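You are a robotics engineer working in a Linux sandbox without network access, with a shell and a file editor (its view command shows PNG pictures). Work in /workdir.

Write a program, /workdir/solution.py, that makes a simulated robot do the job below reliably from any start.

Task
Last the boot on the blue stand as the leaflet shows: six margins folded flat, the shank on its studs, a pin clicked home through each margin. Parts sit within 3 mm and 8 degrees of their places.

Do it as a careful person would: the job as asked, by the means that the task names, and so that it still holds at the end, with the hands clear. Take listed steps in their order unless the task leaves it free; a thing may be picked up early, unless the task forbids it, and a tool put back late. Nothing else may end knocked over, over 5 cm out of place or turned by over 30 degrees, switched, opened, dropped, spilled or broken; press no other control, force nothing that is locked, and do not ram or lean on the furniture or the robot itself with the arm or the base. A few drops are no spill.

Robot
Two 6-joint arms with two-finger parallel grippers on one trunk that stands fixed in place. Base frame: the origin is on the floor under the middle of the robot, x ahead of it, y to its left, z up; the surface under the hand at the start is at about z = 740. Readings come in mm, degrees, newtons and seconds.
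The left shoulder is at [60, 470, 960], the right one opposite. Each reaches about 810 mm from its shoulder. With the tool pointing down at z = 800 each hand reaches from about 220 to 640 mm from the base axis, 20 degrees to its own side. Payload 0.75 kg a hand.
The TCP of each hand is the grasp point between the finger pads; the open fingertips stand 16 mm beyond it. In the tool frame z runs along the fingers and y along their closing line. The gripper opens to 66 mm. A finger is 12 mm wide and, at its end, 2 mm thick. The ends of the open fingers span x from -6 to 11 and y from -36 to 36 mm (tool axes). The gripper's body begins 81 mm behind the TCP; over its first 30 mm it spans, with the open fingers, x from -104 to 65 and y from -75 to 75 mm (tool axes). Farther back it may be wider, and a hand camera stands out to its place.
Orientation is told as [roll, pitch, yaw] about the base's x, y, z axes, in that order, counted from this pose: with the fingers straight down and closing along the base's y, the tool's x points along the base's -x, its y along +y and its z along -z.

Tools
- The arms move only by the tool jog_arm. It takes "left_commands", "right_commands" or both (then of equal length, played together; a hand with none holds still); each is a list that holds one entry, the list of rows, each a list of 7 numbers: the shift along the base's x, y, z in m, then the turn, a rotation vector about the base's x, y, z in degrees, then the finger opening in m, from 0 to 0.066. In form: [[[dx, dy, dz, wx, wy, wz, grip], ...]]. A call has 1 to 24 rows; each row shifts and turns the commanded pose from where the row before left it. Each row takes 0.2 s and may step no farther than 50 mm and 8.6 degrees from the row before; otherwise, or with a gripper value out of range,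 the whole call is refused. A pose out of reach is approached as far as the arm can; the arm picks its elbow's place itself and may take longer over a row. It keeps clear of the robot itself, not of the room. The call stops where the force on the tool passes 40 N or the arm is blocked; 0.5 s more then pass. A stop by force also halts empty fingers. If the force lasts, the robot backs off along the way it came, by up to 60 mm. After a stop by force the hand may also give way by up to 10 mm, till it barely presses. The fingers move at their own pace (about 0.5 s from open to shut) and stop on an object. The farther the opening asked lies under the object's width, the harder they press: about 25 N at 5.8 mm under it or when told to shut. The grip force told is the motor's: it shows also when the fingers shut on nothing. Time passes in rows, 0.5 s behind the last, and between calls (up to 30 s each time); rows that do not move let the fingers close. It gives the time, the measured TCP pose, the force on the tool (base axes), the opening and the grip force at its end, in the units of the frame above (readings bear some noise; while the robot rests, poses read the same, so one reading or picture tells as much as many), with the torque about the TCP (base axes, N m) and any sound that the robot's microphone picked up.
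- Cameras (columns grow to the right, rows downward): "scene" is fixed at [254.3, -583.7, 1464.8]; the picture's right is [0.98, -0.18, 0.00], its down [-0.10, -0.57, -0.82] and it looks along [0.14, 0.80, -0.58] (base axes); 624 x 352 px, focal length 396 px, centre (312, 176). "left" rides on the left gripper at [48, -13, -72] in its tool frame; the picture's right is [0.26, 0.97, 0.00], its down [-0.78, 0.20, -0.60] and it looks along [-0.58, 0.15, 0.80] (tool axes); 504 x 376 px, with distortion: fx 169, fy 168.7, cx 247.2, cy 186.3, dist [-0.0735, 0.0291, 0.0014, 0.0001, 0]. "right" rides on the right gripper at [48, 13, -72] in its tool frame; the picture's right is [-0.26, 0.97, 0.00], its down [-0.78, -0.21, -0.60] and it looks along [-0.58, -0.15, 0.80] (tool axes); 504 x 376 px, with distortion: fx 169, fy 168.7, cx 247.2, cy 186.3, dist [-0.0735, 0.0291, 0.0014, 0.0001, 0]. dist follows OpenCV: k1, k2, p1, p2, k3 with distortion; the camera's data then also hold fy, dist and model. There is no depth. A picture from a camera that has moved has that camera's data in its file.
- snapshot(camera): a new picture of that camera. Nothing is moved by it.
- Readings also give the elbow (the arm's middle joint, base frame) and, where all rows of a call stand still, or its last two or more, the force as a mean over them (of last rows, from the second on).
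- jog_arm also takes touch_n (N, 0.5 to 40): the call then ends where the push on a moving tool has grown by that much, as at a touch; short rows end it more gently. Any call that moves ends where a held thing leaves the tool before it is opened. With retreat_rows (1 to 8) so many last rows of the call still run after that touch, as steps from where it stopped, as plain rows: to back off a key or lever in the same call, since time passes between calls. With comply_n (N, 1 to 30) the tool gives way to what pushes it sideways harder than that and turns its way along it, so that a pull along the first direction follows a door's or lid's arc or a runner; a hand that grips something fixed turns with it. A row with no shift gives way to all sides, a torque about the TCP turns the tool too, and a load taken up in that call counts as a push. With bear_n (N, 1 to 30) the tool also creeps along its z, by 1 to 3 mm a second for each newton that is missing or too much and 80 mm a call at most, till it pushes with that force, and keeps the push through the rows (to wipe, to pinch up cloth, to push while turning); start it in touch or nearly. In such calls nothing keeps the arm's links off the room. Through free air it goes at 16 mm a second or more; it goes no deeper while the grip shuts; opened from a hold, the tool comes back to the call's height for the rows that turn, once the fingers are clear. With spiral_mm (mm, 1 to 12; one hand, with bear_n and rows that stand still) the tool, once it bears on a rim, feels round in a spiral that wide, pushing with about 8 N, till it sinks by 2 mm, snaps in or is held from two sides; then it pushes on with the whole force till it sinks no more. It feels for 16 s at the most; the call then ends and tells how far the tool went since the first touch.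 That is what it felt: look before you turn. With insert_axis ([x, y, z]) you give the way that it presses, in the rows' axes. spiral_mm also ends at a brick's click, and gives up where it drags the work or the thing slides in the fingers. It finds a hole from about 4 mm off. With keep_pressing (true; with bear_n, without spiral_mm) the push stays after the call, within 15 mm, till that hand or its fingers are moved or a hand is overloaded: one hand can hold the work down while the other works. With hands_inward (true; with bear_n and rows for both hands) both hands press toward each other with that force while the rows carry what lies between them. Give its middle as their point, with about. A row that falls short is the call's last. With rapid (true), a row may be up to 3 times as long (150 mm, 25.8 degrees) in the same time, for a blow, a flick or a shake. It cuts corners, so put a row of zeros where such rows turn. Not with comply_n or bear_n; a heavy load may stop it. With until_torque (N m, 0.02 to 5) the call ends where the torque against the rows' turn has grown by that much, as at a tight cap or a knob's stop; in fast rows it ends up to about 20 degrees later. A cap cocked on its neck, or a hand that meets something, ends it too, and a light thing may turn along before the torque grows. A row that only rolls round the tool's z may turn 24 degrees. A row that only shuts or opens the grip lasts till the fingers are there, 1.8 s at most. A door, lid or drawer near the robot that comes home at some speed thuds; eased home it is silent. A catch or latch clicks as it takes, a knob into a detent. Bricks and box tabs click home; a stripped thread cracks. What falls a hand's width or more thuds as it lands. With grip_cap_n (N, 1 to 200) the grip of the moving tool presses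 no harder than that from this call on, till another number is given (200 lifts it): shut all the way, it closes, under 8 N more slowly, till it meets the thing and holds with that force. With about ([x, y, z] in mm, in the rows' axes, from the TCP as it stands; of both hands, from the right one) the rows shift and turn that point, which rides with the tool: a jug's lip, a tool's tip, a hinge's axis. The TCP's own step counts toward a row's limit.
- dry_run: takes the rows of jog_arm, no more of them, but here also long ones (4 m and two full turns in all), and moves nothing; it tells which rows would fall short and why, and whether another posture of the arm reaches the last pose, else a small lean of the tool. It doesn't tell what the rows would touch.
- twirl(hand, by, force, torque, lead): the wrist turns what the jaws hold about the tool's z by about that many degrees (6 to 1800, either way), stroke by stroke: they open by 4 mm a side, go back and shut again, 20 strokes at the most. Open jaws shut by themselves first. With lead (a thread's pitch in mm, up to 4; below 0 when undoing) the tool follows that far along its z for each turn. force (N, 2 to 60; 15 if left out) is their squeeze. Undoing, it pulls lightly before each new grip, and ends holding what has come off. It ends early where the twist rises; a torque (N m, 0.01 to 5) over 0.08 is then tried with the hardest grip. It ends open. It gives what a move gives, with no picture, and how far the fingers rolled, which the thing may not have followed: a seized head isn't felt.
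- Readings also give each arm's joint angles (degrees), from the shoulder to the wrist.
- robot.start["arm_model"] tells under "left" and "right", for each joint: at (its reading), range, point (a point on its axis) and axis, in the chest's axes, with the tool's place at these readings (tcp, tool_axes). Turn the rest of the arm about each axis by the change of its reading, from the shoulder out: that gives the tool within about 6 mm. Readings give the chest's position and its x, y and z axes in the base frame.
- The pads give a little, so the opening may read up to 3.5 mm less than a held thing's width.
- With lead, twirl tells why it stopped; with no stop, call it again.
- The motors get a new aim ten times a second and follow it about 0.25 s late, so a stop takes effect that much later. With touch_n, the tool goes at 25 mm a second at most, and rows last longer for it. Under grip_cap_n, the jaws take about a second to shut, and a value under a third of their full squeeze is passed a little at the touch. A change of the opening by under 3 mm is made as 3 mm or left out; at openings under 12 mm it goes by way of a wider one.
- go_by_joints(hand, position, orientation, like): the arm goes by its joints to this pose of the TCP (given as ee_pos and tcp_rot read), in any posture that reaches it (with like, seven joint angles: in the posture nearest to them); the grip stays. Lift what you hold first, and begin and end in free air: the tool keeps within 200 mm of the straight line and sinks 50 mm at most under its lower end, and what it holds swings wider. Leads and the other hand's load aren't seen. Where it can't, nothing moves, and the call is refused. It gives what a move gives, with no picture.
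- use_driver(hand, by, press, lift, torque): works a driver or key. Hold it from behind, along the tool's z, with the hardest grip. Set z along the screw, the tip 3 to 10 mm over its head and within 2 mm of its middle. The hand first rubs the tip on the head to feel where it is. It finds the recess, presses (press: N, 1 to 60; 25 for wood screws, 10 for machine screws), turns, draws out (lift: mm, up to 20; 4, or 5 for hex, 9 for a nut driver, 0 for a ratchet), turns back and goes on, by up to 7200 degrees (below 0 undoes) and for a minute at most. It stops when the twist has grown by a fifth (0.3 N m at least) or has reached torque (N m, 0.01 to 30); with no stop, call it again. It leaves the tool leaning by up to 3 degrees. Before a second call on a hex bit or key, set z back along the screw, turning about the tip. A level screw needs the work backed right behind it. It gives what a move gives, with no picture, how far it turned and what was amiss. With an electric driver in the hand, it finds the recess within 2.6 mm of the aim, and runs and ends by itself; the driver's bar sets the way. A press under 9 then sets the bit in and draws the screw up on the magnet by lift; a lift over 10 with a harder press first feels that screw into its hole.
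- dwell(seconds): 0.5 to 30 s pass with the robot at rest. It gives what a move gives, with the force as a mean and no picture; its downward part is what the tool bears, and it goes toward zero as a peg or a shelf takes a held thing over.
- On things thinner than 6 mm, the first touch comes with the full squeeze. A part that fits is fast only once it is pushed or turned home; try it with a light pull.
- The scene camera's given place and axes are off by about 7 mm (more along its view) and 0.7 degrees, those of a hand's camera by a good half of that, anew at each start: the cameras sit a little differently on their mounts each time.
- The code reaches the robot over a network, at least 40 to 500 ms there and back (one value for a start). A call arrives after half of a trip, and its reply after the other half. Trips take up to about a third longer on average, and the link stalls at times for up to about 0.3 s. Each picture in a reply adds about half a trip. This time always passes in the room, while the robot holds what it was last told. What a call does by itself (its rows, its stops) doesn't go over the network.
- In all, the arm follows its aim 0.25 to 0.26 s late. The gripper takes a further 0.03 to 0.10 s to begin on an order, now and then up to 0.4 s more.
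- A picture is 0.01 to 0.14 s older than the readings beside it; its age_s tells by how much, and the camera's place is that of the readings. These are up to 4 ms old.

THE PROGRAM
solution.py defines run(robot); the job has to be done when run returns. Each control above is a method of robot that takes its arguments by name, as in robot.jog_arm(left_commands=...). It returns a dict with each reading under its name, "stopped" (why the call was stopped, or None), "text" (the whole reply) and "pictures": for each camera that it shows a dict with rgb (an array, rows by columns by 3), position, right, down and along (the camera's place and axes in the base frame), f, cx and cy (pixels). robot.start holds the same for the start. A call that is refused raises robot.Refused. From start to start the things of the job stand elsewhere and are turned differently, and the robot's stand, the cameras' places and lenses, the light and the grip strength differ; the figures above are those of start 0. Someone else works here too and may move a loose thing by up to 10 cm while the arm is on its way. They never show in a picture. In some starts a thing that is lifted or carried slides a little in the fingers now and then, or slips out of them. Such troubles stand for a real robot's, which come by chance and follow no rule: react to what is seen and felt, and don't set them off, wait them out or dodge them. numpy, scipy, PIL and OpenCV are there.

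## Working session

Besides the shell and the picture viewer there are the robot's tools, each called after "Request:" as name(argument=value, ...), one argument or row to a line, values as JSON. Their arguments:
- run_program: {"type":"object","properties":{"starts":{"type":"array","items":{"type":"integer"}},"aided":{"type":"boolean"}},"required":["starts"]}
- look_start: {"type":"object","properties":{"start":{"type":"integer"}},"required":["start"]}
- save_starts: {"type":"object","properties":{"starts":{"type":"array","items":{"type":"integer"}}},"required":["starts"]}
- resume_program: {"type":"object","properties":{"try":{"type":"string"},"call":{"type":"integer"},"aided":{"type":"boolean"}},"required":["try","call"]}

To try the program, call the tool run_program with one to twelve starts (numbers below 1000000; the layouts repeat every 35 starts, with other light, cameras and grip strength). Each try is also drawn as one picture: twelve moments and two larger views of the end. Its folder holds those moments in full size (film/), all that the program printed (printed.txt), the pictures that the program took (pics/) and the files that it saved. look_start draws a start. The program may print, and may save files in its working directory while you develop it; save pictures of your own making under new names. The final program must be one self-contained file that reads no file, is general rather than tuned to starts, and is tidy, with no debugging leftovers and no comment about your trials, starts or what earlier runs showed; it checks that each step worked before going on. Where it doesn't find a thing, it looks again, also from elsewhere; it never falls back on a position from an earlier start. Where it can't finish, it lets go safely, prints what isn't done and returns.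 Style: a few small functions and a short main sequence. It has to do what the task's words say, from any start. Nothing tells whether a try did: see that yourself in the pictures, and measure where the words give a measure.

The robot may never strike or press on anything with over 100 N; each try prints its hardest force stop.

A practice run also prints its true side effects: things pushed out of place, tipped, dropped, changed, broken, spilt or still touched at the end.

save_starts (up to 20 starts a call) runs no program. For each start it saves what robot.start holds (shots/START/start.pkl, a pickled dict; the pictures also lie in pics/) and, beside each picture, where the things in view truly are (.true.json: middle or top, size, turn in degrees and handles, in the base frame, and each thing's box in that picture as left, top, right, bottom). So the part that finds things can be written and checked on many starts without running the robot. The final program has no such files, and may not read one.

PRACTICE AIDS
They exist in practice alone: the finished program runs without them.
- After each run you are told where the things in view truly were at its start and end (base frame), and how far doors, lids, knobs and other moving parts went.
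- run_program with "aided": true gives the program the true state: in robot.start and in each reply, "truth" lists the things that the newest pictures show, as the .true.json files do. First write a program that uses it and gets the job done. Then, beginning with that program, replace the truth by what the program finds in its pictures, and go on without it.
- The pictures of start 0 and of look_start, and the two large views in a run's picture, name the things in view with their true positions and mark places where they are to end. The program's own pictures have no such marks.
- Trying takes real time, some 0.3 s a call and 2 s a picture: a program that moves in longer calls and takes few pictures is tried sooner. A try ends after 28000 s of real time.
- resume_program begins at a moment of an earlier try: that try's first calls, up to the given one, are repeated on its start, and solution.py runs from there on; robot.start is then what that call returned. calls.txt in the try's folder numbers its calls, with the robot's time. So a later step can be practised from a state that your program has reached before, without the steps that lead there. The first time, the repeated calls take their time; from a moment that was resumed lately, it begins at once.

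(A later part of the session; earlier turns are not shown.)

```bash
cd /workdir && cat src/p1_arm.py src/p2_room.py
```

```text
"""Last the boot: fold six margins, set the shank on its studs, click six pins home.

Lengths are in mm, angles in degrees, forces in N. The arms first calibrate themselves with
their hand cameras; everything is then looked at again just before it is touched.
"""
from collections import namedtuple
from heapq import heappop, heappush
from itertools import combinations, product

import cv2
import numpy as np
from scipy import linalg, ndimage, optimize

RAD = np.pi / 180
ORIGIN, UP = np.zeros(3), np.array([0, 0, 1.])
# Heights: of the table, of a pin in the block's tray, of the shank on its rails and of the insole.
TABLE, TRAY, RAILS, SOLE = 740., 752., 762., 916.


class Trouble(Exception):
    """A step did not come off."""


# ---------------------------------------------------------------- geometry

def rx(a):
    c, s = np.cos(a * RAD), np.sin(a * RAD)
    return np.array([[1, 0, 0], [0, c, -s], [0, s, c]])


def ry(a):
    c, s = np.cos(a * RAD), np.sin(a * RAD)
    return np.array([[c, 0, s], [0, 1, 0], [-s, 0, c]])


def rz(a):
    c, s = np.cos(a * RAD), np.sin(a * RAD)
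    return np.array([[c, -s, 0], [s, c, 0], [0, 0, 1]])


def turn(vector):
    return cv2.Rodrigues(np.asarray(vector, float) * RAD)[0]


def rotvec(R):
    return cv2.Rodrigues(R)[0].ravel() / RAD


def norm(v):
    return np.linalg.norm(v, axis=-1)


def unit(v):
    return np.asarray(v, float) / norm(v)[..., None]


def bearing(v):
    return np.arctan2(v[1], v[0]) / RAD


def attitude(heading, tilt):
    """Tool axes with a level closing line; tilt > 0 leans the fingertips ahead, camera side low."""
    return rz(heading) @ ry(-tilt) @ np.diag([-1., 1., -1.])


class Pose(namedtuple('Pose', 'at axes')):
    """A place and three axes (the columns). A part's first axis runs along it, a pin's to its point."""

    def __call__(self, local):
        return self.at + np.asarray(local, float) @ self.axes.T

    def __mul__(self, other):
        return Pose(self(other.at), self.axes @ other.axes)

    def inverse(self):
        return Pose(-self.at @ self.axes, self.axes.T)

    def moved(self, shift):
        return Pose(self.at + shift, self.axes)


# ---------------------------------------------------------------- the arms

SHOULDER = {'left': np.array([60, 470, 960.]), 'right': np.array([60, -470, 960.])}
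UPPER, BEND, FORE, HAND = 305.94, 11.31, 300., 199.8
FLANGE = np.array([[0, 0, 1.], [0, 1, 0], [-1, 0, 0]])
LOW, HIGH = np.array([[-170, -100, 8, -160, 8, -168.], [170, 70, 150, 160, 120, 168.]])
SOFT = np.array([0.5, 0.26, 0.15, 1., 0.3, 1.])      # degrees that each joint gives per N m
TIP = np.array([3.4, 0, 16.])                        # middle of the fingers' ends, tool frame
TIP_EDGE = np.array([4.9, 0, 0])                     # from there to a fingertip's corner


def chain(shoulder, q):
    """The tool's pose, and a point and the direction of each joint's axis."""
    waist = rz(q[0])
    forearm = waist @ ry(q[1] + q[2] - 90)
    rolled = forearm @ rx(q[3])
    axes = rolled @ ry(q[4]) @ rx(q[5]) @ FLANGE
    elbow = shoulder + UPPER * (waist @ ry(q[1] + BEND))[:, 2]
    wrist = elbow + FORE * forearm[:, 0]
    return (Pose(wrist + HAND * axes[:, 2], axes), np.array([shoulder, shoulder, elbow, wrist, wrist, wrist]),
            np.array([UP, waist[:, 1], waist[:, 1], forearm[:, 0], rolled[:, 1], axes[:, 2]]))


def jacobian(q, point=(0, 0, 0)):
    tool, places, axes = chain(ORIGIN, q)
    return np.vstack([np.cross(axes, tool(point) - places).T * RAD, axes.T])


def joints_for(shoulder, tool):
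    """Joint angles for a tool pose; None if it is out of reach."""
    w = tool([0, 0, -HAND]) - shoulder
    d = norm(w)
    if not 120 < d < UPPER + FORE - 6:
        return None
    waist = bearing(w)
    upper = (np.arctan2(norm(w[:2]), w[2]) - np.arccos((UPPER**2 + d**2 - FORE**2) / (2 * UPPER * d))) / RAD - BEND
    elbow = np.arccos((d**2 - UPPER**2 - FORE**2) / (2 * UPPER * FORE)) / RAD + BEND
    M = (rz(waist) @ ry(upper + elbow - 90)).T @ tool.axes @ FLANGE.T
    q = np.array([waist, upper, elbow, bearing([-M[2, 0], M[1, 0]]),
                  np.arccos(np.clip(M[0, 0], -1, 1)) / RAD, bearing([M[0, 2], M[0, 1]])])
    return q if (q > LOW).all() and (q < HIGH).all() else None


def slack(q):
    """How far each joint's aim lies from where it rests, and its play in friction to either side."""
    tool, places, _ = chain(ORIGIN, q)
    load = 9.81e-3 * norm((0.74 * places[2] + 1.21 * places[3] + 76 * tool.axes[:, 2])[:2])
    return (np.array([0, -0.05 - 0.13 * load, -0.1, 0, 0, 0]),
            np.array([0.13, 0.5 + 0.08 * load, 0.45, 0.17, 0.24, 0.13]))


def corner(tool):
    """The lower corner of the fingers' ends, tool frame."""
    return TIP - np.sign(tool.axes[2, 0]) * TIP_EDGE


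def placed(point, at, axes):
    """The tool pose with these axes that has this point of the tool at that place."""
    return Pose(at - axes @ point, axes)


class Arm:
    """One arm. `error` is its calibration: joint offsets, the camera's shift and turn, the shoulder's shift."""

    def __init__(self, robot, side):
        self.robot, self.side = robot, side
        self.error, self.opening, self.way = np.zeros(15), 66., np.zeros(6)
        self.kind, self.held = None, None        # what it carries, and that part's pose in the tool frame
        self.clicks, self.greys = 0, []          # the clicks heard, the middle colours of its pictures
        self.read(robot.start)
        self.aim = self.raw + slack(self.raw)[0]
        picture = robot.start['pictures'][side]
        U, _, V = np.linalg.svd(np.array([picture['right'], picture['down'], picture['along']]).T)
        self.mount = Pose(np.array([48.4, -12.6 if side == 'left' else 12.6, -72.4]), self.tool.axes.T @ U @ V)

    @property
    def q(self):
        return self.raw + self.error[:6]

    @property
    def shoulder(self):
        return SHOULDER[self.side] + self.error[12:]

    @property
    def tool(self):
        return chain(self.shoulder, self.q)[0]

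    def read(self, reply):
        side = self.side
        q = np.delete(reply[side + '_joint angles'], 2) * ([-1, 1, 1, -1, 1, -1] if side == 'left' else 1)
        tool, J = chain(SHOULDER[side], q)[0], jacobian(q)
        roll, pitch, yaw = reply[side + '_tcp_rot']
        axes = rz(yaw) @ ry(pitch) @ rx(roll) @ attitude(0, 0)
        miss = np.r_[reply[side + '_ee_pos'] - tool.at, rotvec(axes @ tool.axes.T)]
        self.raw = q + np.linalg.solve(J.T @ J + np.eye(6), J.T @ miss)
        self.width = reply[side + '_gripper_width']
        text = reply.get('text', '')
        self.stopped = reply.get('stopped') or 'out of reach' in text
        self.clicks += 'heard: snap' in text

    def send(self, aims, hold=0):
        """Lead the motors through these joint aims, then stand still for some rows."""
        rows, last = [], chain(ORIGIN, self.aim)[0]
        for aim in aims:
            tool = chain(ORIGIN, aim)[0]
            shift, spin = tool.at - last.at, rotvec(tool.axes @ last.axes.T)
            n = int(max(norm(shift) / 48, norm(spin) / 8.3)) + 1
            rows += [[*map(float, shift / n / 1000), *map(float, spin / n), self.opening / 1000]] * n
            last, self.aim = tool, aim
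        rows += [[0.] * 6 + [self.opening / 1000]] * hold
        for first in range(0, len(rows), 24):
            self.read(self.robot.jog_arm(**{self.side + '_commands': [rows[first:first + 24]]}))
            if self.stopped:
                self.aim = self.raw.copy()
                return

    def follow(self, path, hold=0, touching=False):
        """Go through these joint angles, aiming ahead of each joint by its sag and friction."""
        before, reached, aim, aims = self.q, self.q, self.aim, []
        for q in path:
            sag, play = slack(q)
            moves = np.abs(q - reached) > 0.05
            self.way = np.where(moves, np.sign(q - reached), self.way)
            reached = np.where(moves, q, reached)
            aim = np.where(moves, q - self.error[:6] + sag + self.way * play, aim)
            aims.append(aim)
        self.send(aims, hold)
        if not touching and not self.stopped:
            sag, play = slack(self.q)
            lead = self.aim - self.raw - sag
            usual = np.where(np.abs(self.q - before) > 0.15, self.way * play, lead.clip(-play, play))
            self.aim = self.aim - 0.7 * (lead - usual)

    def joints(self, tool):
        q = joints_for(self.shoulder, tool)
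        if q is None:
            raise Trouble('the %s arm does not reach that far' % self.side)
        return q

    def glide(self, goal, step=6., touching=False):
        """Go to a tool pose along a straight line. A stretched arm's friction may stop it on the way."""
        for _ in range(3):
            start = self.tool.at
            n = int(norm(goal.at - start) / step) + 1
            self.follow([self.joints(Pose(start + (goal.at - start) * k / n, goal.axes)) for k in range(1, n + 1)],
                        touching=touching)
            if touching or not self.stopped:
                return
        raise Trouble('the %s hand is held up' % self.side)

    def nudge(self, point, at, touching=False):
        """Bring a point of the tool a few mm on, sparing the stiff joints a change of direction."""
        J, miss = jacobian(self.q, point)[:3], at - self.tool(point)
        ease = np.array([1, 0.15, 0.5, 1.5, 2, 0.3])
        for _ in range(2):
            step = ease * (J.T @ np.linalg.solve(J @ np.diag(ease) @ J.T + 0.02 * np.eye(3), miss))
            ease = ease * np.where(step * self.way < 0, [0.6, 0.05, 0.2, 0.7, 0.6, 1], 1)
        self.follow([self.q + step], touching=touching)

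    def settle(self, goal, point=TIP, within=0.5):
        """Bring a point of the tool to where it is in the goal pose, in free air. Asks less with each try."""
        q, stops = self.joints(goal), 0
        for count in range(10):
            miss, askew = norm(goal(point) - self.tool(point)), norm(rotvec(goal.axes @ self.tool.axes.T))
            if miss > 4 or askew > 1.6:
                self.follow([q])
            elif miss > within + 0.025 * count ** 2:
                self.nudge(point, goal(point))
            else:
                return
            stops += bool(self.stopped)
            if stops > 1:
                raise Trouble('the %s hand is held up' % self.side)

    def press(self, force, point, ahead=0.5):
        """Push with a point of the tool, and go on by `ahead` if what it touches gives way."""
        J = jacobian(self.q, point)
        sag, play = slack(self.q)
        step = np.linalg.solve(J.T @ J + 1e-3 * np.eye(6), J[:3].T @ unit(force))
        self.way = np.sign(step)
        aim = self.raw + sag + (step / 0.03).clip(-1, 1) * play + step * ahead + SOFT * (J[:3].T @ force) / RAD / 1000
        self.send([(self.aim + aim) / 2, aim], hold=1)

    def touch(self, point, force=6.):
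        """Let a point of the tool sink till it rests on something. Gives its height there."""
        for _ in range(6):
            height = self.tool(point)[2]
            self.press(-force * UP, point, ahead=1.)
            if height - self.tool(point)[2] < 0.4:
                break
        return self.tool(point)[2]

    def relax(self):
        self.send([self.raw + slack(self.raw)[0]], hold=1)

    def rise(self, height=30):
        """Ease off and go straight up."""
        self.relax()
        self.glide(self.tool.moved(height * UP), step=min(12, height / 2))

    def grip(self, opening):
        if opening != self.opening:
            self.opening = float(opening)
            self.send([], hold=3)

    def snap(self):
        return View(self, self.robot.snapshot(camera=self.side)['pictures'][self.side])


# ---------------------------------------------------------------- keeping clear of things

# Balls that cover the gripper: x, y, z in the tool frame, radius, and the gap to keep.
HAND_BALLS = np.array([[-78, 0, -112, 30, 12], [-95, 0, -135, 32, 12], [-45, 0, -125, 28, 12], [0, 50, -100, 26, 12],
                       [0, -50, -100, 26, 12], [0, 0, -105, 35, 12], [46, 0, -88, 21, 12], [0, 0, -150, 35, 15]])
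FINGER_BALLS = np.array([[0.8, 1, 13, 2.2, 1.5], [6, 1, 13, 2.2, 1.5], [3, 3, 4, 5, 2], [2, 8, -12, 10, 4],
                         [0, 15, -40, 18, 8], [0, 20, -68, 23, 10]])
# Boxes: low corner, high corner, rounding. The boot, its stand and the neighbouring workplaces are told from
# the middle of the sole, toe to -y; the pin block from the middle of the shank on its rails, x along the shank.
STAND_BOXES = [([-46, -135, -66], [46, 112, 1], 20), ([-40, -10, -176], [40, 115, -40], 25),
               ([-9, -101, -176], [9, -83, -50], 9), ([-48, -150, -186], [48, 120, -167], 0),
               ([-150, -1000, -186], [150, -462, -160], 0), ([-35, -880, -186], [35, -660, -40], 0),
               ([-250, 270, -186], [300, 800, -100], 0)]
UPRIGHT_BOX = ([-42, -80, -10], [42, 80, 24], 4)
BLOCK_BOXES = [([-52, -120, -32], [52, -48, -2], 0), ([-52, -48, -32], [52, 30, -16], 0),
               ([-35, -27, -22], [-27, 27, -2], 0), ([27, -27, -22], [35, 27, -2], 0)]
# The robot's own platform, its mast and the feet of its arms, in the base frame.
BODY_BOXES = [([-400, -700, 765], [186, 700, 842], 0), ([-200, -70, 800], [70, 70, 1600], 20),
              ([-30, 380, 700], [150, 560, 1030], 80), ([-30, -560, 700], [150, -380, 1030], 80)]
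PIN_BOX = ([-9, -9, -7], [9, 9, 7], 6)


class Room:
    """The two arms and what is known of the table."""

    def __init__(self, robot):
        self.left, self.right = self.arms = Arm(robot, 'left'), Arm(robot, 'right')
        self.boot, self.block, self.shank = None, None, None
        self.block_home = None               # where the block stood, once it has been drawn nearer
        self.pins, self.pinned = [], []      # the loose pins' places, the numbers of the holes that have a pin
        self.folded, self.seated = False, False
        self.rounds, self.gatherings = 0, 0  # how often a step was begun anew, and how often a far pin was gone for
        self.tried, self.mishaps = [], []    # places where a pin was gone for, tool poses at which a grip went wrong

    def other(self, arm):
        return self.right if arm is self.left else self.left

    def obstacles(self, but=None, arm=None):
        """A function that tells how far points are from all things except the pin at `but`, and from this arm."""
        boxes = [(Pose(ORIGIN, np.eye(3)), box) for box in BODY_BOXES]
        boxes += [(self.boot, box) for box in STAND_BOXES + [UPRIGHT_BOX] * (not self.folded)] if self.boot else []
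        boxes += [(self.block, box) for box in BLOCK_BOXES] if self.block else []
        pins = self.pins + [self.boot(DOTS[k] + 17 * UP) for k in self.pinned]
        boxes += [(Pose(pin, np.eye(3)), PIN_BOX) for pin in pins if but is None or norm(pin - but) > 14]
        if arm:
            middles, radii, wanted = balls(arm, arm.q, arm.width)
            boxes += [(Pose(at, np.eye(3)), ([-r] * 3, [r] * 3, r)) for at, r in zip(middles, radii + 2 * wanted)]
        foot = max([self.boot.at[0] + 115] + [pin[0] + 45 for pin in self.pins]) if self.boot else 560
        middle = np.array([pose(np.add(low, high) / 2) for pose, (low, high, _) in boxes])
        axes = np.array([pose.axes for pose, _ in boxes])
        half = np.array([[np.subtract(high, low) / 2 - rounding] for _, (low, high, rounding) in boxes])
        rounding = np.array([box[2:] for _, box in boxes])

        def distance(points):
            height = points[:, 2] - TABLE
            leaflet = np.maximum(0.86 * (foot - points[:, 0]) + 0.51 * height, height - 270)
            out = np.abs((points - middle[:, None]) @ axes) - half
            to_boxes = norm(np.maximum(out, 0)) + np.minimum(out.max(2), 0) - rounding
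            return np.vstack([height, leaflet, to_boxes]).min(0)
        return distance

    def overhang(self, point):
        """How far a point is too near the table's front edge for a thing that may fall."""
        return max(0., self.boot.at[0] - 165 - point[0])


def balls(arm, q, opening):
    """Middles, radii and wanted gaps of the balls that cover hand and forearm."""
    tool, places, _ = chain(arm.shoulder, q)
    finger = FINGER_BALLS + [0, opening / 2, 0, 0, 0]
    table = np.vstack([finger, finger * [1, -1, 1, 1, 1], HAND_BALLS])
    forearm = np.linspace(places[3], places[2], 7)
    return np.vstack([tool(table[:, :3]), forearm]), np.r_[table[:, 3], [33] * 7], np.r_[table[:, 4], [15] * 7]


def stretch(arm, tool):
    return norm(tool([0, 0, -HAND]) - arm.shoulder)


def strain(arm, tool, distance, opening, margin=0.):
    """How awkward a tool pose is: stretched, near a joint's end or near an obstacle. inf if impossible."""
    q = joints_for(arm.shoulder, tool)
    if q is None:
        return np.inf
    middles, radii, wanted = balls(arm, q, opening)
    gaps = distance(middles) - radii
    if gaps.min() < margin - 3:
        return np.inf
    return ((max(0, stretch(arm, tool) - 520) / 25) ** 2 + (max(0, 30 - q[4]) / 8) ** 2 + (max(0, abs(q[3]) - 100) / 15) ** 2
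            + ((np.maximum(0, 8 - np.minimum(q - LOW, HIGH - q)) / 3) ** 2).sum()
            + 4 * (np.maximum(0, 1 - (gaps - margin) / wanted) ** 2).sum())


def cheapest(options, trouble):
    """The option with the lowest cost, which is its first entry."""
    best = min(options, key=lambda option: option[0], default=[np.inf])
    if best[0] == np.inf:
        raise Trouble(trouble)
    return best


def lifted(arm, q):
    """Postures over and round this one, drawn in as far as is needed, to pass things by."""
    tool = chain(arm.shoulder, q)[0]
    inward = unit((arm.shoulder - tool.at) * [1, 1, 0])
    found = [np.r_[q[0], -15, 95, q[3:]], np.r_[q[0], -15, 95, 0, 90, q[5]]]
    for rise, pull, aside in ((50, 0, 0), (110, 0, 0), (190, 0, 0), (20, 70, 0), (120, 90, 0), (240, 60, 0), (40, 0, 40), (40, 0, -40)):
        options = (tool.moved([pull + more, aside, rise] @ np.array([inward, np.cross(UP, inward), UP])) for more in (0, 12, 25, 50, 90))
        found += [joints_for(arm.shoulder, pose) for pose in options if stretch(arm, pose) < max(565, stretch(arm, tool))][:1]
    return [q for q in found if q is not None]


def steps(a, b):
    """Joint angles from a to b, a row's worth apart."""
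    start, end = chain(ORIGIN, a)[0], chain(ORIGIN, b)[0]
    n = int(max(np.abs(b - a).max() / 6, norm(end.at - start.at) / 28, norm(rotvec(end.axes @ start.axes.T)) / 6)) + 1
    return list(np.linspace(a, b, n + 1)[1:])


def route(arm, room, goal):
    """The cheapest clear way to these joint angles, by way of other postures where that is better."""
    distance = room.obstacles(arm=room.other(arm))
    stops = [arm.q, goal] + lifted(arm, arm.q) + lifted(arm, goal)

    def gap(q):
        middles, radii, _ = balls(arm, q, max(arm.width, arm.opening))
        load = distance((chain(arm.shoulder, q)[0] * arm.held)(arm.kind.ends)).min() - 3 if arm.held else np.inf
        return min((distance(middles) - radii).min(), load)
    least = min(5, gap(arm.q) - 3, gap(goal) - 3)

    def risk(path):
        gaps = np.array([gap(q) for q in path])
        overhang = sum(room.overhang(chain(arm.shoulder, q)[0].at) for q in path) if arm.held else 0
        return np.inf if gaps.min() < least else ((np.maximum(0, 30 - gaps) / 5) ** 2).sum() + overhang / 10
    queue, done = [(0, 0, False, (0, 0))], set()
    while queue:
        guess, cost, checked, way = heappop(queue)
        if way[-1] in done or cost == np.inf:
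            continue
        if not checked:
            more = risk(steps(stops[way[-2]], stops[way[-1]]))
            heappush(queue, (guess + more, cost + more, True, way))
        elif way[-1] == 1:
            path = [q for i, j in zip(way[1:], way[2:]) for q in steps(stops[i], stops[j])]
            before = path[-2] if len(path) > 1 else arm.q
            return path[:-1] + [before + (goal - before) * part for part in (0.55, 0.87, 1)]
        else:
            done.add(way[-1])
            for k in set(range(len(stops))) - done:
                further = cost + len(steps(stops[way[-1]], stops[k])) + 3
                heappush(queue, (further + len(steps(stops[k], goal)), further, False, way + (k,)))
    raise Trouble('the %s arm finds no clear way' % arm.side)


def drive(arm, room, tool):
    goal = arm.joints(tool)
    for _ in range(4):
        arm.follow(route(arm, room, goal), hold=1)
        if not arm.stopped and norm(arm.tool.at - tool.at) < 15:
            return
    raise Trouble('the %s arm is held up on its way' % arm.side)


def park(arm, room):
    home = Pose(arm.shoulder + [230, 0, 90], attitude(0, 0))
    if norm(arm.tool.at - home.at) > 40:
        drive(arm, room, home)


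def travel(arm, room, tool):
    """Take the tool to a pose through free air, with the other arm out of the way."""
    park(room.other(arm), room)
    drive(arm, room, tool)
```

```bash
cd /workdir && cat src/p3_see.py src/p4_cal.py
```

```text
# ---------------------------------------------------------------- seeing

SIGHT = np.array([-0.26, 0, 0.966])      # the middle of the camera's free view past the fingers, tool frame
# The insole's holes (near toe to heel, far toe to heel), the tack in its toe and its studs, told like the boot's boxes.
DOTS = np.array([[-29.1, -52.8, 0], [-23.8, 0.2, 0], [-19.7, 52.7, 0], [27.4, -52.9, 0], [24.1, 0.1, 0],
                 [20.5, 52.6, 0], [0.6, -91.4, -1], [0.23, -14.4, 3], [0.45, 52.6, 3]])


class View:
    """A hand camera's picture, scaled so that the table is a middle grey. Its place follows the arm's calibration."""

    def __init__(self, arm, picture):
        self.arm, self.raw, rgb = arm, arm.raw.copy(), np.asarray(picture['rgb'], np.float32)
        arm.greys.append(np.median(rgb[:len(rgb) // 2], (0, 1)))
        self.rgb = np.float32(rgb * 115 / np.median(arm.greys, 0).clip(1))
        self.lens = np.array([[picture['f'], 0, picture['cx'] - 0.5],
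                              [0, picture.get('fy', picture['f']), picture['cy'] - 0.5], [0, 0, 1]])
        self.dist = np.array(picture.get('dist', np.zeros(5)), float)

    def camera(self, error=None):
        error, mount = self.arm.error if error is None else error, self.arm.mount
        tool = chain(SHOULDER[self.arm.side] + error[12:], self.raw + error[:6])[0]
        return tool * Pose(mount.at + error[6:9], mount.axes @ turn(error[9:12]))

    def rays(self, pixels):
        """Directions in the camera's frame, scaled to a depth of 1."""
        seen = (np.reshape(pixels, (-1, 2)) - self.lens[:2, 2]) / np.diag(self.lens)[:2]
        flat = seen
        for _ in range(12):
            flat = flat + seen - self.distorted(flat)
        return np.c_[flat, np.ones(len(flat))]

    def distorted(self, flat):
        k1, k2, p1, p2, k3 = self.dist
        x, y = flat[..., 0], flat[..., 1]
        r = np.minimum(x * x + y * y, 4.5)
        gain = 1 + r * (k1 + r * (k2 + r * k3))
        return np.stack([x * gain + 2 * p1 * x * y + p2 * (r + 2 * x * x), y * gain + p1 * (r + 2 * y * y) + 2 * p2 * x * y], -1)

    def flat(self, points):
        local = self.camera().inverse()(points)
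        return local[..., :2] / np.maximum(local[..., 2:], 1e-3)

    def pixels(self, points):
        return self.distorted(self.flat(points)) * np.diag(self.lens)[:2] + self.lens[:2, 2]

    def colours(self, points):
        """The picture's colours at these places (rows by columns by 3); black outside it."""
        pixels = self.pixels(points).clip(-9, 9999).astype(np.float32)
        return cv2.remap(self.rgb, pixels[..., 0], pixels[..., 1], cv2.INTER_LINEAR)

    def on_level(self, rays, height):
        camera = self.camera()
        rays = rays @ camera.axes.T
        return camera.at + rays * ((height - camera.at[2]) / np.minimum(rays[:, 2:], -1e-3))


def level_grid(middle, half, cell):
    """Places on a level rectangle, rows along x."""
    x, y = (np.arange(-h, h + cell, cell) for h in half)
    return middle + np.stack(np.meshgrid(x, y, [0.], indexing='ij'), -1)[:, :, 0]


def dark_dots(view):
    """Rays to the small dark dots on white ground."""
    grey = view.rgb.mean(2)
    ground = cv2.morphologyEx(grey, cv2.MORPH_CLOSE, cv2.getStructuringElement(cv2.MORPH_ELLIPSE, (9, 9)))
    darkest = (grey == cv2.erode(grey, np.ones((5, 5)))) & (grey < 0.86 * ground) & (ground > 120)
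    found = []
    for row, column in np.argwhere(darkest[7:-7, 7:-7]):
        patch = grey[row:row + 15, column:column + 15]
        shade = 0.4 * patch[7, 7] + 0.6 * ground[row + 7, column + 7] - patch
        labels, _ = ndimage.label(shade > 0, np.ones((3, 3)))
        dot = labels == labels[7, 7]
        if dot.sum() == dot[1:-1, 1:-1].sum():
            found.append(np.add(ndimage.center_of_mass(shade * dot), [row, column])[::-1])
    return view.rays(found)


Blob = namedtuple('Blob', 'view ray size outline')


def redness(colours):
    red, green, blue = np.moveaxis(colours, -1, 0)
    return np.minimum(red - green, red - 2 * green + blue)


def red_blobs(view):
    """The whole red patches: the ray to the middle, the solid angle and the outline at a depth of 1."""
    chroma = redness(view.rgb)
    labels, _ = ndimage.label(ndimage.binary_dilation(cv2.blur(chroma / (view.rgb[..., 0] + 20), (2, 2)) > 0.3))
    found = []
    for k, box in enumerate(ndimage.find_objects(labels), 1):
        if any(s.start < 2 or s.stop > n - 2 or s.stop - s.start > 130 for s, n in zip(box, labels.shape)):
            continue
        box = tuple(slice(s.start - 2, s.stop + 2) for s in box)
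        patch = chroma[box] * ndimage.binary_dilation(labels[box] == k)
        cover = patch / np.maximum(cv2.dilate(patch, np.ones((5, 5))), 0.3 * patch.max() + 1)
        mask = cv2.resize(cover, None, fx=6, fy=6, interpolation=cv2.INTER_LINEAR) > 0.5
        contours = cv2.findContours(mask.astype(np.uint8), cv2.RETR_EXTERNAL, cv2.CHAIN_APPROX_SIMPLE)[0]
        if mask.sum() < 36 * 5:
            continue
        hull = cv2.convexHull(max(contours, key=cv2.contourArea))[:, 0]
        outline = view.rays((hull + 0.5) / 6 - 0.5 + [box[1].start, box[0].start])[:, :2]
        m = cv2.moments((outline * 100).astype(np.float32))
        if m['m00'] > 0:
            ray = np.array([m['m10'] / m['m00'] / 100, m['m01'] / m['m00'] / 100, 1])
            found.append(Blob(view, ray, m['m00'] / 1e4 / norm(ray) ** 3, outline))
    return found


def pin_sized(blob, point):
    return 70 < blob.size * norm(point - blob.view.camera().at) ** 2 < 380


def triangulate(views):
    """The places of the pins that two or more of these pictures agree on, the surest first."""
    blobs = [blob for view in views for blob in red_blobs(view)]
    eyes = np.array([blob.view.camera().at for blob in blobs])
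    rays = np.array([unit(blob.view.camera().axes @ blob.ray) for blob in blobs])

    def meeting(ids):
        across = np.eye(3) - rays[ids, :, None] * rays[ids, None]
        return np.linalg.solve(across.sum(0) + 1e-9 * np.eye(3), np.einsum('nij,nj->i', across, eyes[ids]))

    def witnesses(point):
        miss = norm(np.cross(point - eyes, rays)) / (3 + 0.012 * norm(point - eyes))
        return [(k, miss[k]) for k in np.flatnonzero(miss < 1) if pin_sized(blobs[k], point)]
    options = []
    for i, j in combinations(range(len(blobs)), 2):
        if blobs[i].view is not blobs[j].view and rays[i] @ rays[j] < 0.99:
            point = meeting([i, j])
            if -8 < point[2] - TABLE < 40 or 0 < point[2] - SOLE < 25:
                seen = witnesses(point)
                options.append((sum(1.5 - miss for _, miss in seen) - abs(point[2] - TABLE - 6) / 400, [k for k, _ in seen]))
    pins, used = [], set()
    for _, ids in sorted(options, reverse=True):
        if len({blobs[k].view for k in ids}) >= 2 and not used & set(ids):
            used |= set(ids)
            point = meeting(ids)
            if all(norm(point - other) > 14 for other in pins):
                pins.append(point)
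    return pins


def viewpoint(arm, room, target, far, prefer, margin=20.):
    """The cost and the pose of a clear place for the tool that shows the target from about that far."""
    distance, best = room.obstacles(but=target), (np.inf, None)
    for heading, tilt, farther in product(range(-180, 180, 20), range(-30, 61, 10), (1, 1.4, 2)):
        tool = placed(arm.mount.at + far * farther * SIGHT, target, attitude(heading, tilt))
        cost = prefer(tool) + 8 * (farther - 1)
        if cost < best[0]:
            line = np.linspace(target, tool(arm.mount.at), 16)[3:]
            cost += strain(arm, tool, distance, 66, margin) + 3 * np.maximum(0, 1 - distance(line) / 12).sum()
            best = min(best, (cost, tool), key=lambda option: option[0])
    return best


def look(arm, room, target, far, prefer, margin=20.):
    _, tool = cheapest([viewpoint(arm, room, target, far, prefer, margin)], 'the %s camera gets no view' % arm.side)
    arm.opening = 66.
    travel(arm, room, tool)
    return arm.snap()


def held_like(heading, tilt):
    return lambda tool: (norm(rotvec(tool.axes @ attitude(heading, tilt).T)) / 14) ** 2


def from_above(target, earlier):
    """Prefer steep views that differ from the earlier ones."""
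    sights = np.array([unit(target - view.camera().at) for view in earlier]).reshape(-1, 3)

    def prefer(tool):
        sight = tool.axes @ SIGHT
        return 12 * (1 + sight[2]) + 25 * (np.maximum(0, 0.7 - norm(sights - sight)) ** 2).sum()
    return prefer


# ---------------------------------------------------------------- calibration

def pair_up(seen, mean, cov):
    """The likeliest pairs of seen and expected points, whose errors hang together by `cov`, and their log odds."""
    marks = np.arange(len(mean))

    def odds(mean, cov):
        own = cov.reshape(len(mean), 2, -1, 2)[marks, :, marks]
        miss = seen[:, None] - mean
        return -np.einsum('smi,mij,smj->sm', miss, np.linalg.inv(own), miss) / 2 - np.log(150 * np.sqrt(np.linalg.det(own)))

    def grown(i, j, mean, cov):
        total, pairs, gains = 0, [], odds(mean, cov)
        while not pairs or gains[i, j] > -2:
            total, pairs, own = total + gains[i, j], pairs + [(i, j)], slice(2 * j, 2 * j + 2)
            pull = cov[:, own] @ np.linalg.inv(cov[own, own])
            mean, cov = mean + (pull @ (seen[i] - mean[j])).reshape(-1, 2), cov - 0.9999 * pull @ cov[own]
            gains = odds(mean, cov)
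            gains[[i for i, _ in pairs]] = gains[:, [j for _, j in pairs]] = -np.inf
            i, j = np.unravel_index(gains.argmax(), gains.shape)
        return total, pairs
    return max((grown(i, j, mean, cov) for i, j in np.argwhere(odds(mean, cov) > -8)), default=(0, []))


class Calibration:
    """Fits the arms' errors, the boot's pose and the pins' places to all that the cameras saw of them."""
    SPREAD = [2.5, 1.5, 1.5, 2.5, 2.5, 2.5, 5, 5, 6, 0.5, 0.5, 0.5, 4, 4, 3]

    def __init__(self, room):
        self.room, self.sightings = room, []
        self.guess = self.x = np.r_[np.zeros(30), room.boot.at[:2], bearing(room.boot.axes[:, 0])]
        self.spread = np.r_[self.SPREAD, self.SPREAD, 20, 20, 5]
        self.cov = np.diag(self.spread ** 2)

    def add_pins(self, pins):
        for x, y, _ in pins:
            self.guess, self.x = np.r_[self.guess, x, y, TABLE + 6.2], np.r_[self.x, x, y, TABLE + 6.2]
            self.spread = np.r_[self.spread, 8, 8, 1]
            self.cov = linalg.block_diag(self.cov, np.diag([9, 9, 9]))

    def expected(self, x, view, ids):
        """Where marks lie from a camera, and how vague their directions are. The insole's dots count first, then the pins."""
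        marks = np.vstack([Pose(np.r_[x[30:32], SOLE], rz(x[32]))(DOTS), x[33:].reshape(-1, 3)])
        local = view.camera(x[:15] if view.arm is self.room.left else x[15:30]).inverse()(marks[ids])
        return unit(local), 0.0012 + np.where(ids < 7, 0.05, 0.3) / norm(local)

    def misses(self, x):
        out = []
        for view, rays, ids in self.sightings:
            expected, vague = self.expected(x, view, ids)
            out += list(((expected - rays) / vague[:, None]).ravel())
        return np.r_[(x - self.guess) / self.spread, out / (1 + np.square(out) / 4) ** 0.25]

    def sight(self, view, rays, ids, least):
        """Find these marks among a picture's rays and fit anew, if the log odds reach `least`. Gives how many were found."""
        expected, vague = self.expected(self.x, view, ids)
        slopes = optimize.approx_fprime(self.x, lambda x: self.expected(x, view, ids)[0][:, :2].ravel(), 1e-3)
        cov = 2 * slopes @ self.cov @ slopes.T + np.diag(np.repeat(vague + 0.003, 2) ** 2)
        odds, pairs = pair_up(unit(rays)[:, :2], expected[:, :2] + 9 * (expected[:, 2:] < 0), cov)
        if odds < least:
            return 0
        self.sightings.append((view, unit(rays)[[i for i, _ in pairs]], ids[[j for _, j in pairs]]))
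        fit = optimize.least_squares(self.misses, self.x, x_scale=self.spread, max_nfev=14, ftol=1e-3)
        room, self.x, self.cov = self.room, fit.x, np.linalg.inv(fit.jac.T @ fit.jac)
        room.left.error, room.right.error = fit.x[:30].reshape(2, 15)
        room.boot, room.pins = Pose(np.r_[fit.x[30:32], SOLE], rz(fit.x[32])), list(fit.x[33:].reshape(-1, 3))
        return len(pairs)

    def sight_dots(self, view):
        return self.sight(view, dark_dots(view), np.arange(len(DOTS)), 8)

    def sight_pins(self, view):
        rays = [blob.ray for blob in red_blobs(view) if pin_sized(blob, view.on_level(blob.ray[None], TABLE + 8)[0])]
        return self.sight(view, np.reshape(rays, (-1, 3)), len(DOTS) + np.arange(len(self.x) // 3 - 11), 2)


def find_boot(room):
    """Set the boot's rough pose from a picture of its white insole in the dark upper."""
    cells = level_grid(ORIGIN, (60, 150), 3.)
    for at, heading in (([420, 220, 1100], 0), ([400, 80, 1080], -25), ([470, 330, 1090], -10)):
        travel(room.left, room, Pose(np.array(at, float), attitude(heading, 15)))
        grid = level_grid(np.array([470, at[1] - 30, SOLE]), (190, 360), 3.)
        grey, best = room.left.snap().colours(grid).mean(2), (0,)
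        for yaw in range(-24, 25, 6):
            x, y, _ = np.moveaxis(cells @ rz(yaw), 2, 0)
            oval = (np.abs(x) / (29 - 0.05 * y)) ** 3 + (np.abs(y + 8) / 107) ** 3
            pattern = np.where(oval < 1, 1., np.where(oval < 3, -1., -0.2)).astype(np.float32)
            _, score, _, (column, row) = cv2.minMaxLoc(cv2.matchTemplate(grey, pattern, cv2.TM_CCOEFF_NORMED))
            best = max(best, (score, yaw, row, column))
        if best[0] > 0.5:
            room.boot = Pose(grid[best[2], best[3]] - cells[0, 0], rz(best[1]))
            return
    raise Trouble('the boot is not to be seen')


def calibrate_on_boot(room):
    """Find the boot and calibrate the left arm on its insole. Begins anew if the first pictures disagree."""
    holds = [(-50, 10), (0, 0), (-100, 20), (-140, -10), (-70, 40), (-20, -20), (50, -10), (40, 30), (10, 40),
             (-30, 30), (-90, 0), (20, 15), (-40, -10), (-110, 30)]
    for first in range(3):
        room.left.error, room.boot, good = np.zeros(15), None, 0
        find_boot(room)
        calibration = Calibration(room)
        for count, hold in enumerate(holds[first:] + holds[:first]):
            far, margin = (165, 35) if good < 4 else (140, 12)
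            good += calibration.sight_dots(look(room.left, room, room.boot([0, -10, 0]), far, held_like(*hold), margin)) > 0
            if good == 10 or count - good > 3:
                break
        if good > 7:
            return calibration
    raise Trouble('the holes in the insole are not to be seen')


def calibrate(room):
    """Calibrate the left arm on the boot, then both arms on the pins. Gives wide pictures of the table."""
    calibration = calibrate_on_boot(room)
    views = list(overviews(room.left, room))
    calibration.add_pins(loose_pins(room, views))
    if len(calibration.x) < 42:
        raise Trouble('too few pins are to be seen')
    for view in views:
        calibration.sight_pins(view)
    count = 0
    for view in overviews(room.right, room):
        count += calibration.sight_pins(view)
        views.append(view)
    near = sorted(room.pins, key=lambda pin: norm(pin - [330, -200, TABLE]))[:2]
    for pin, hold in zip(near * 3, ((90, 20), (130, -10), (40, 40), (20, -20), (-30, 25), (-50, -10))):
        count += calibration.sight_pins(look(room.right, room, pin, 130 if count > 8 else 200, held_like(*hold), 25))
    if count < 12:
        raise Trouble('the right camera finds too few pins to calibrate on')
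    return views
```

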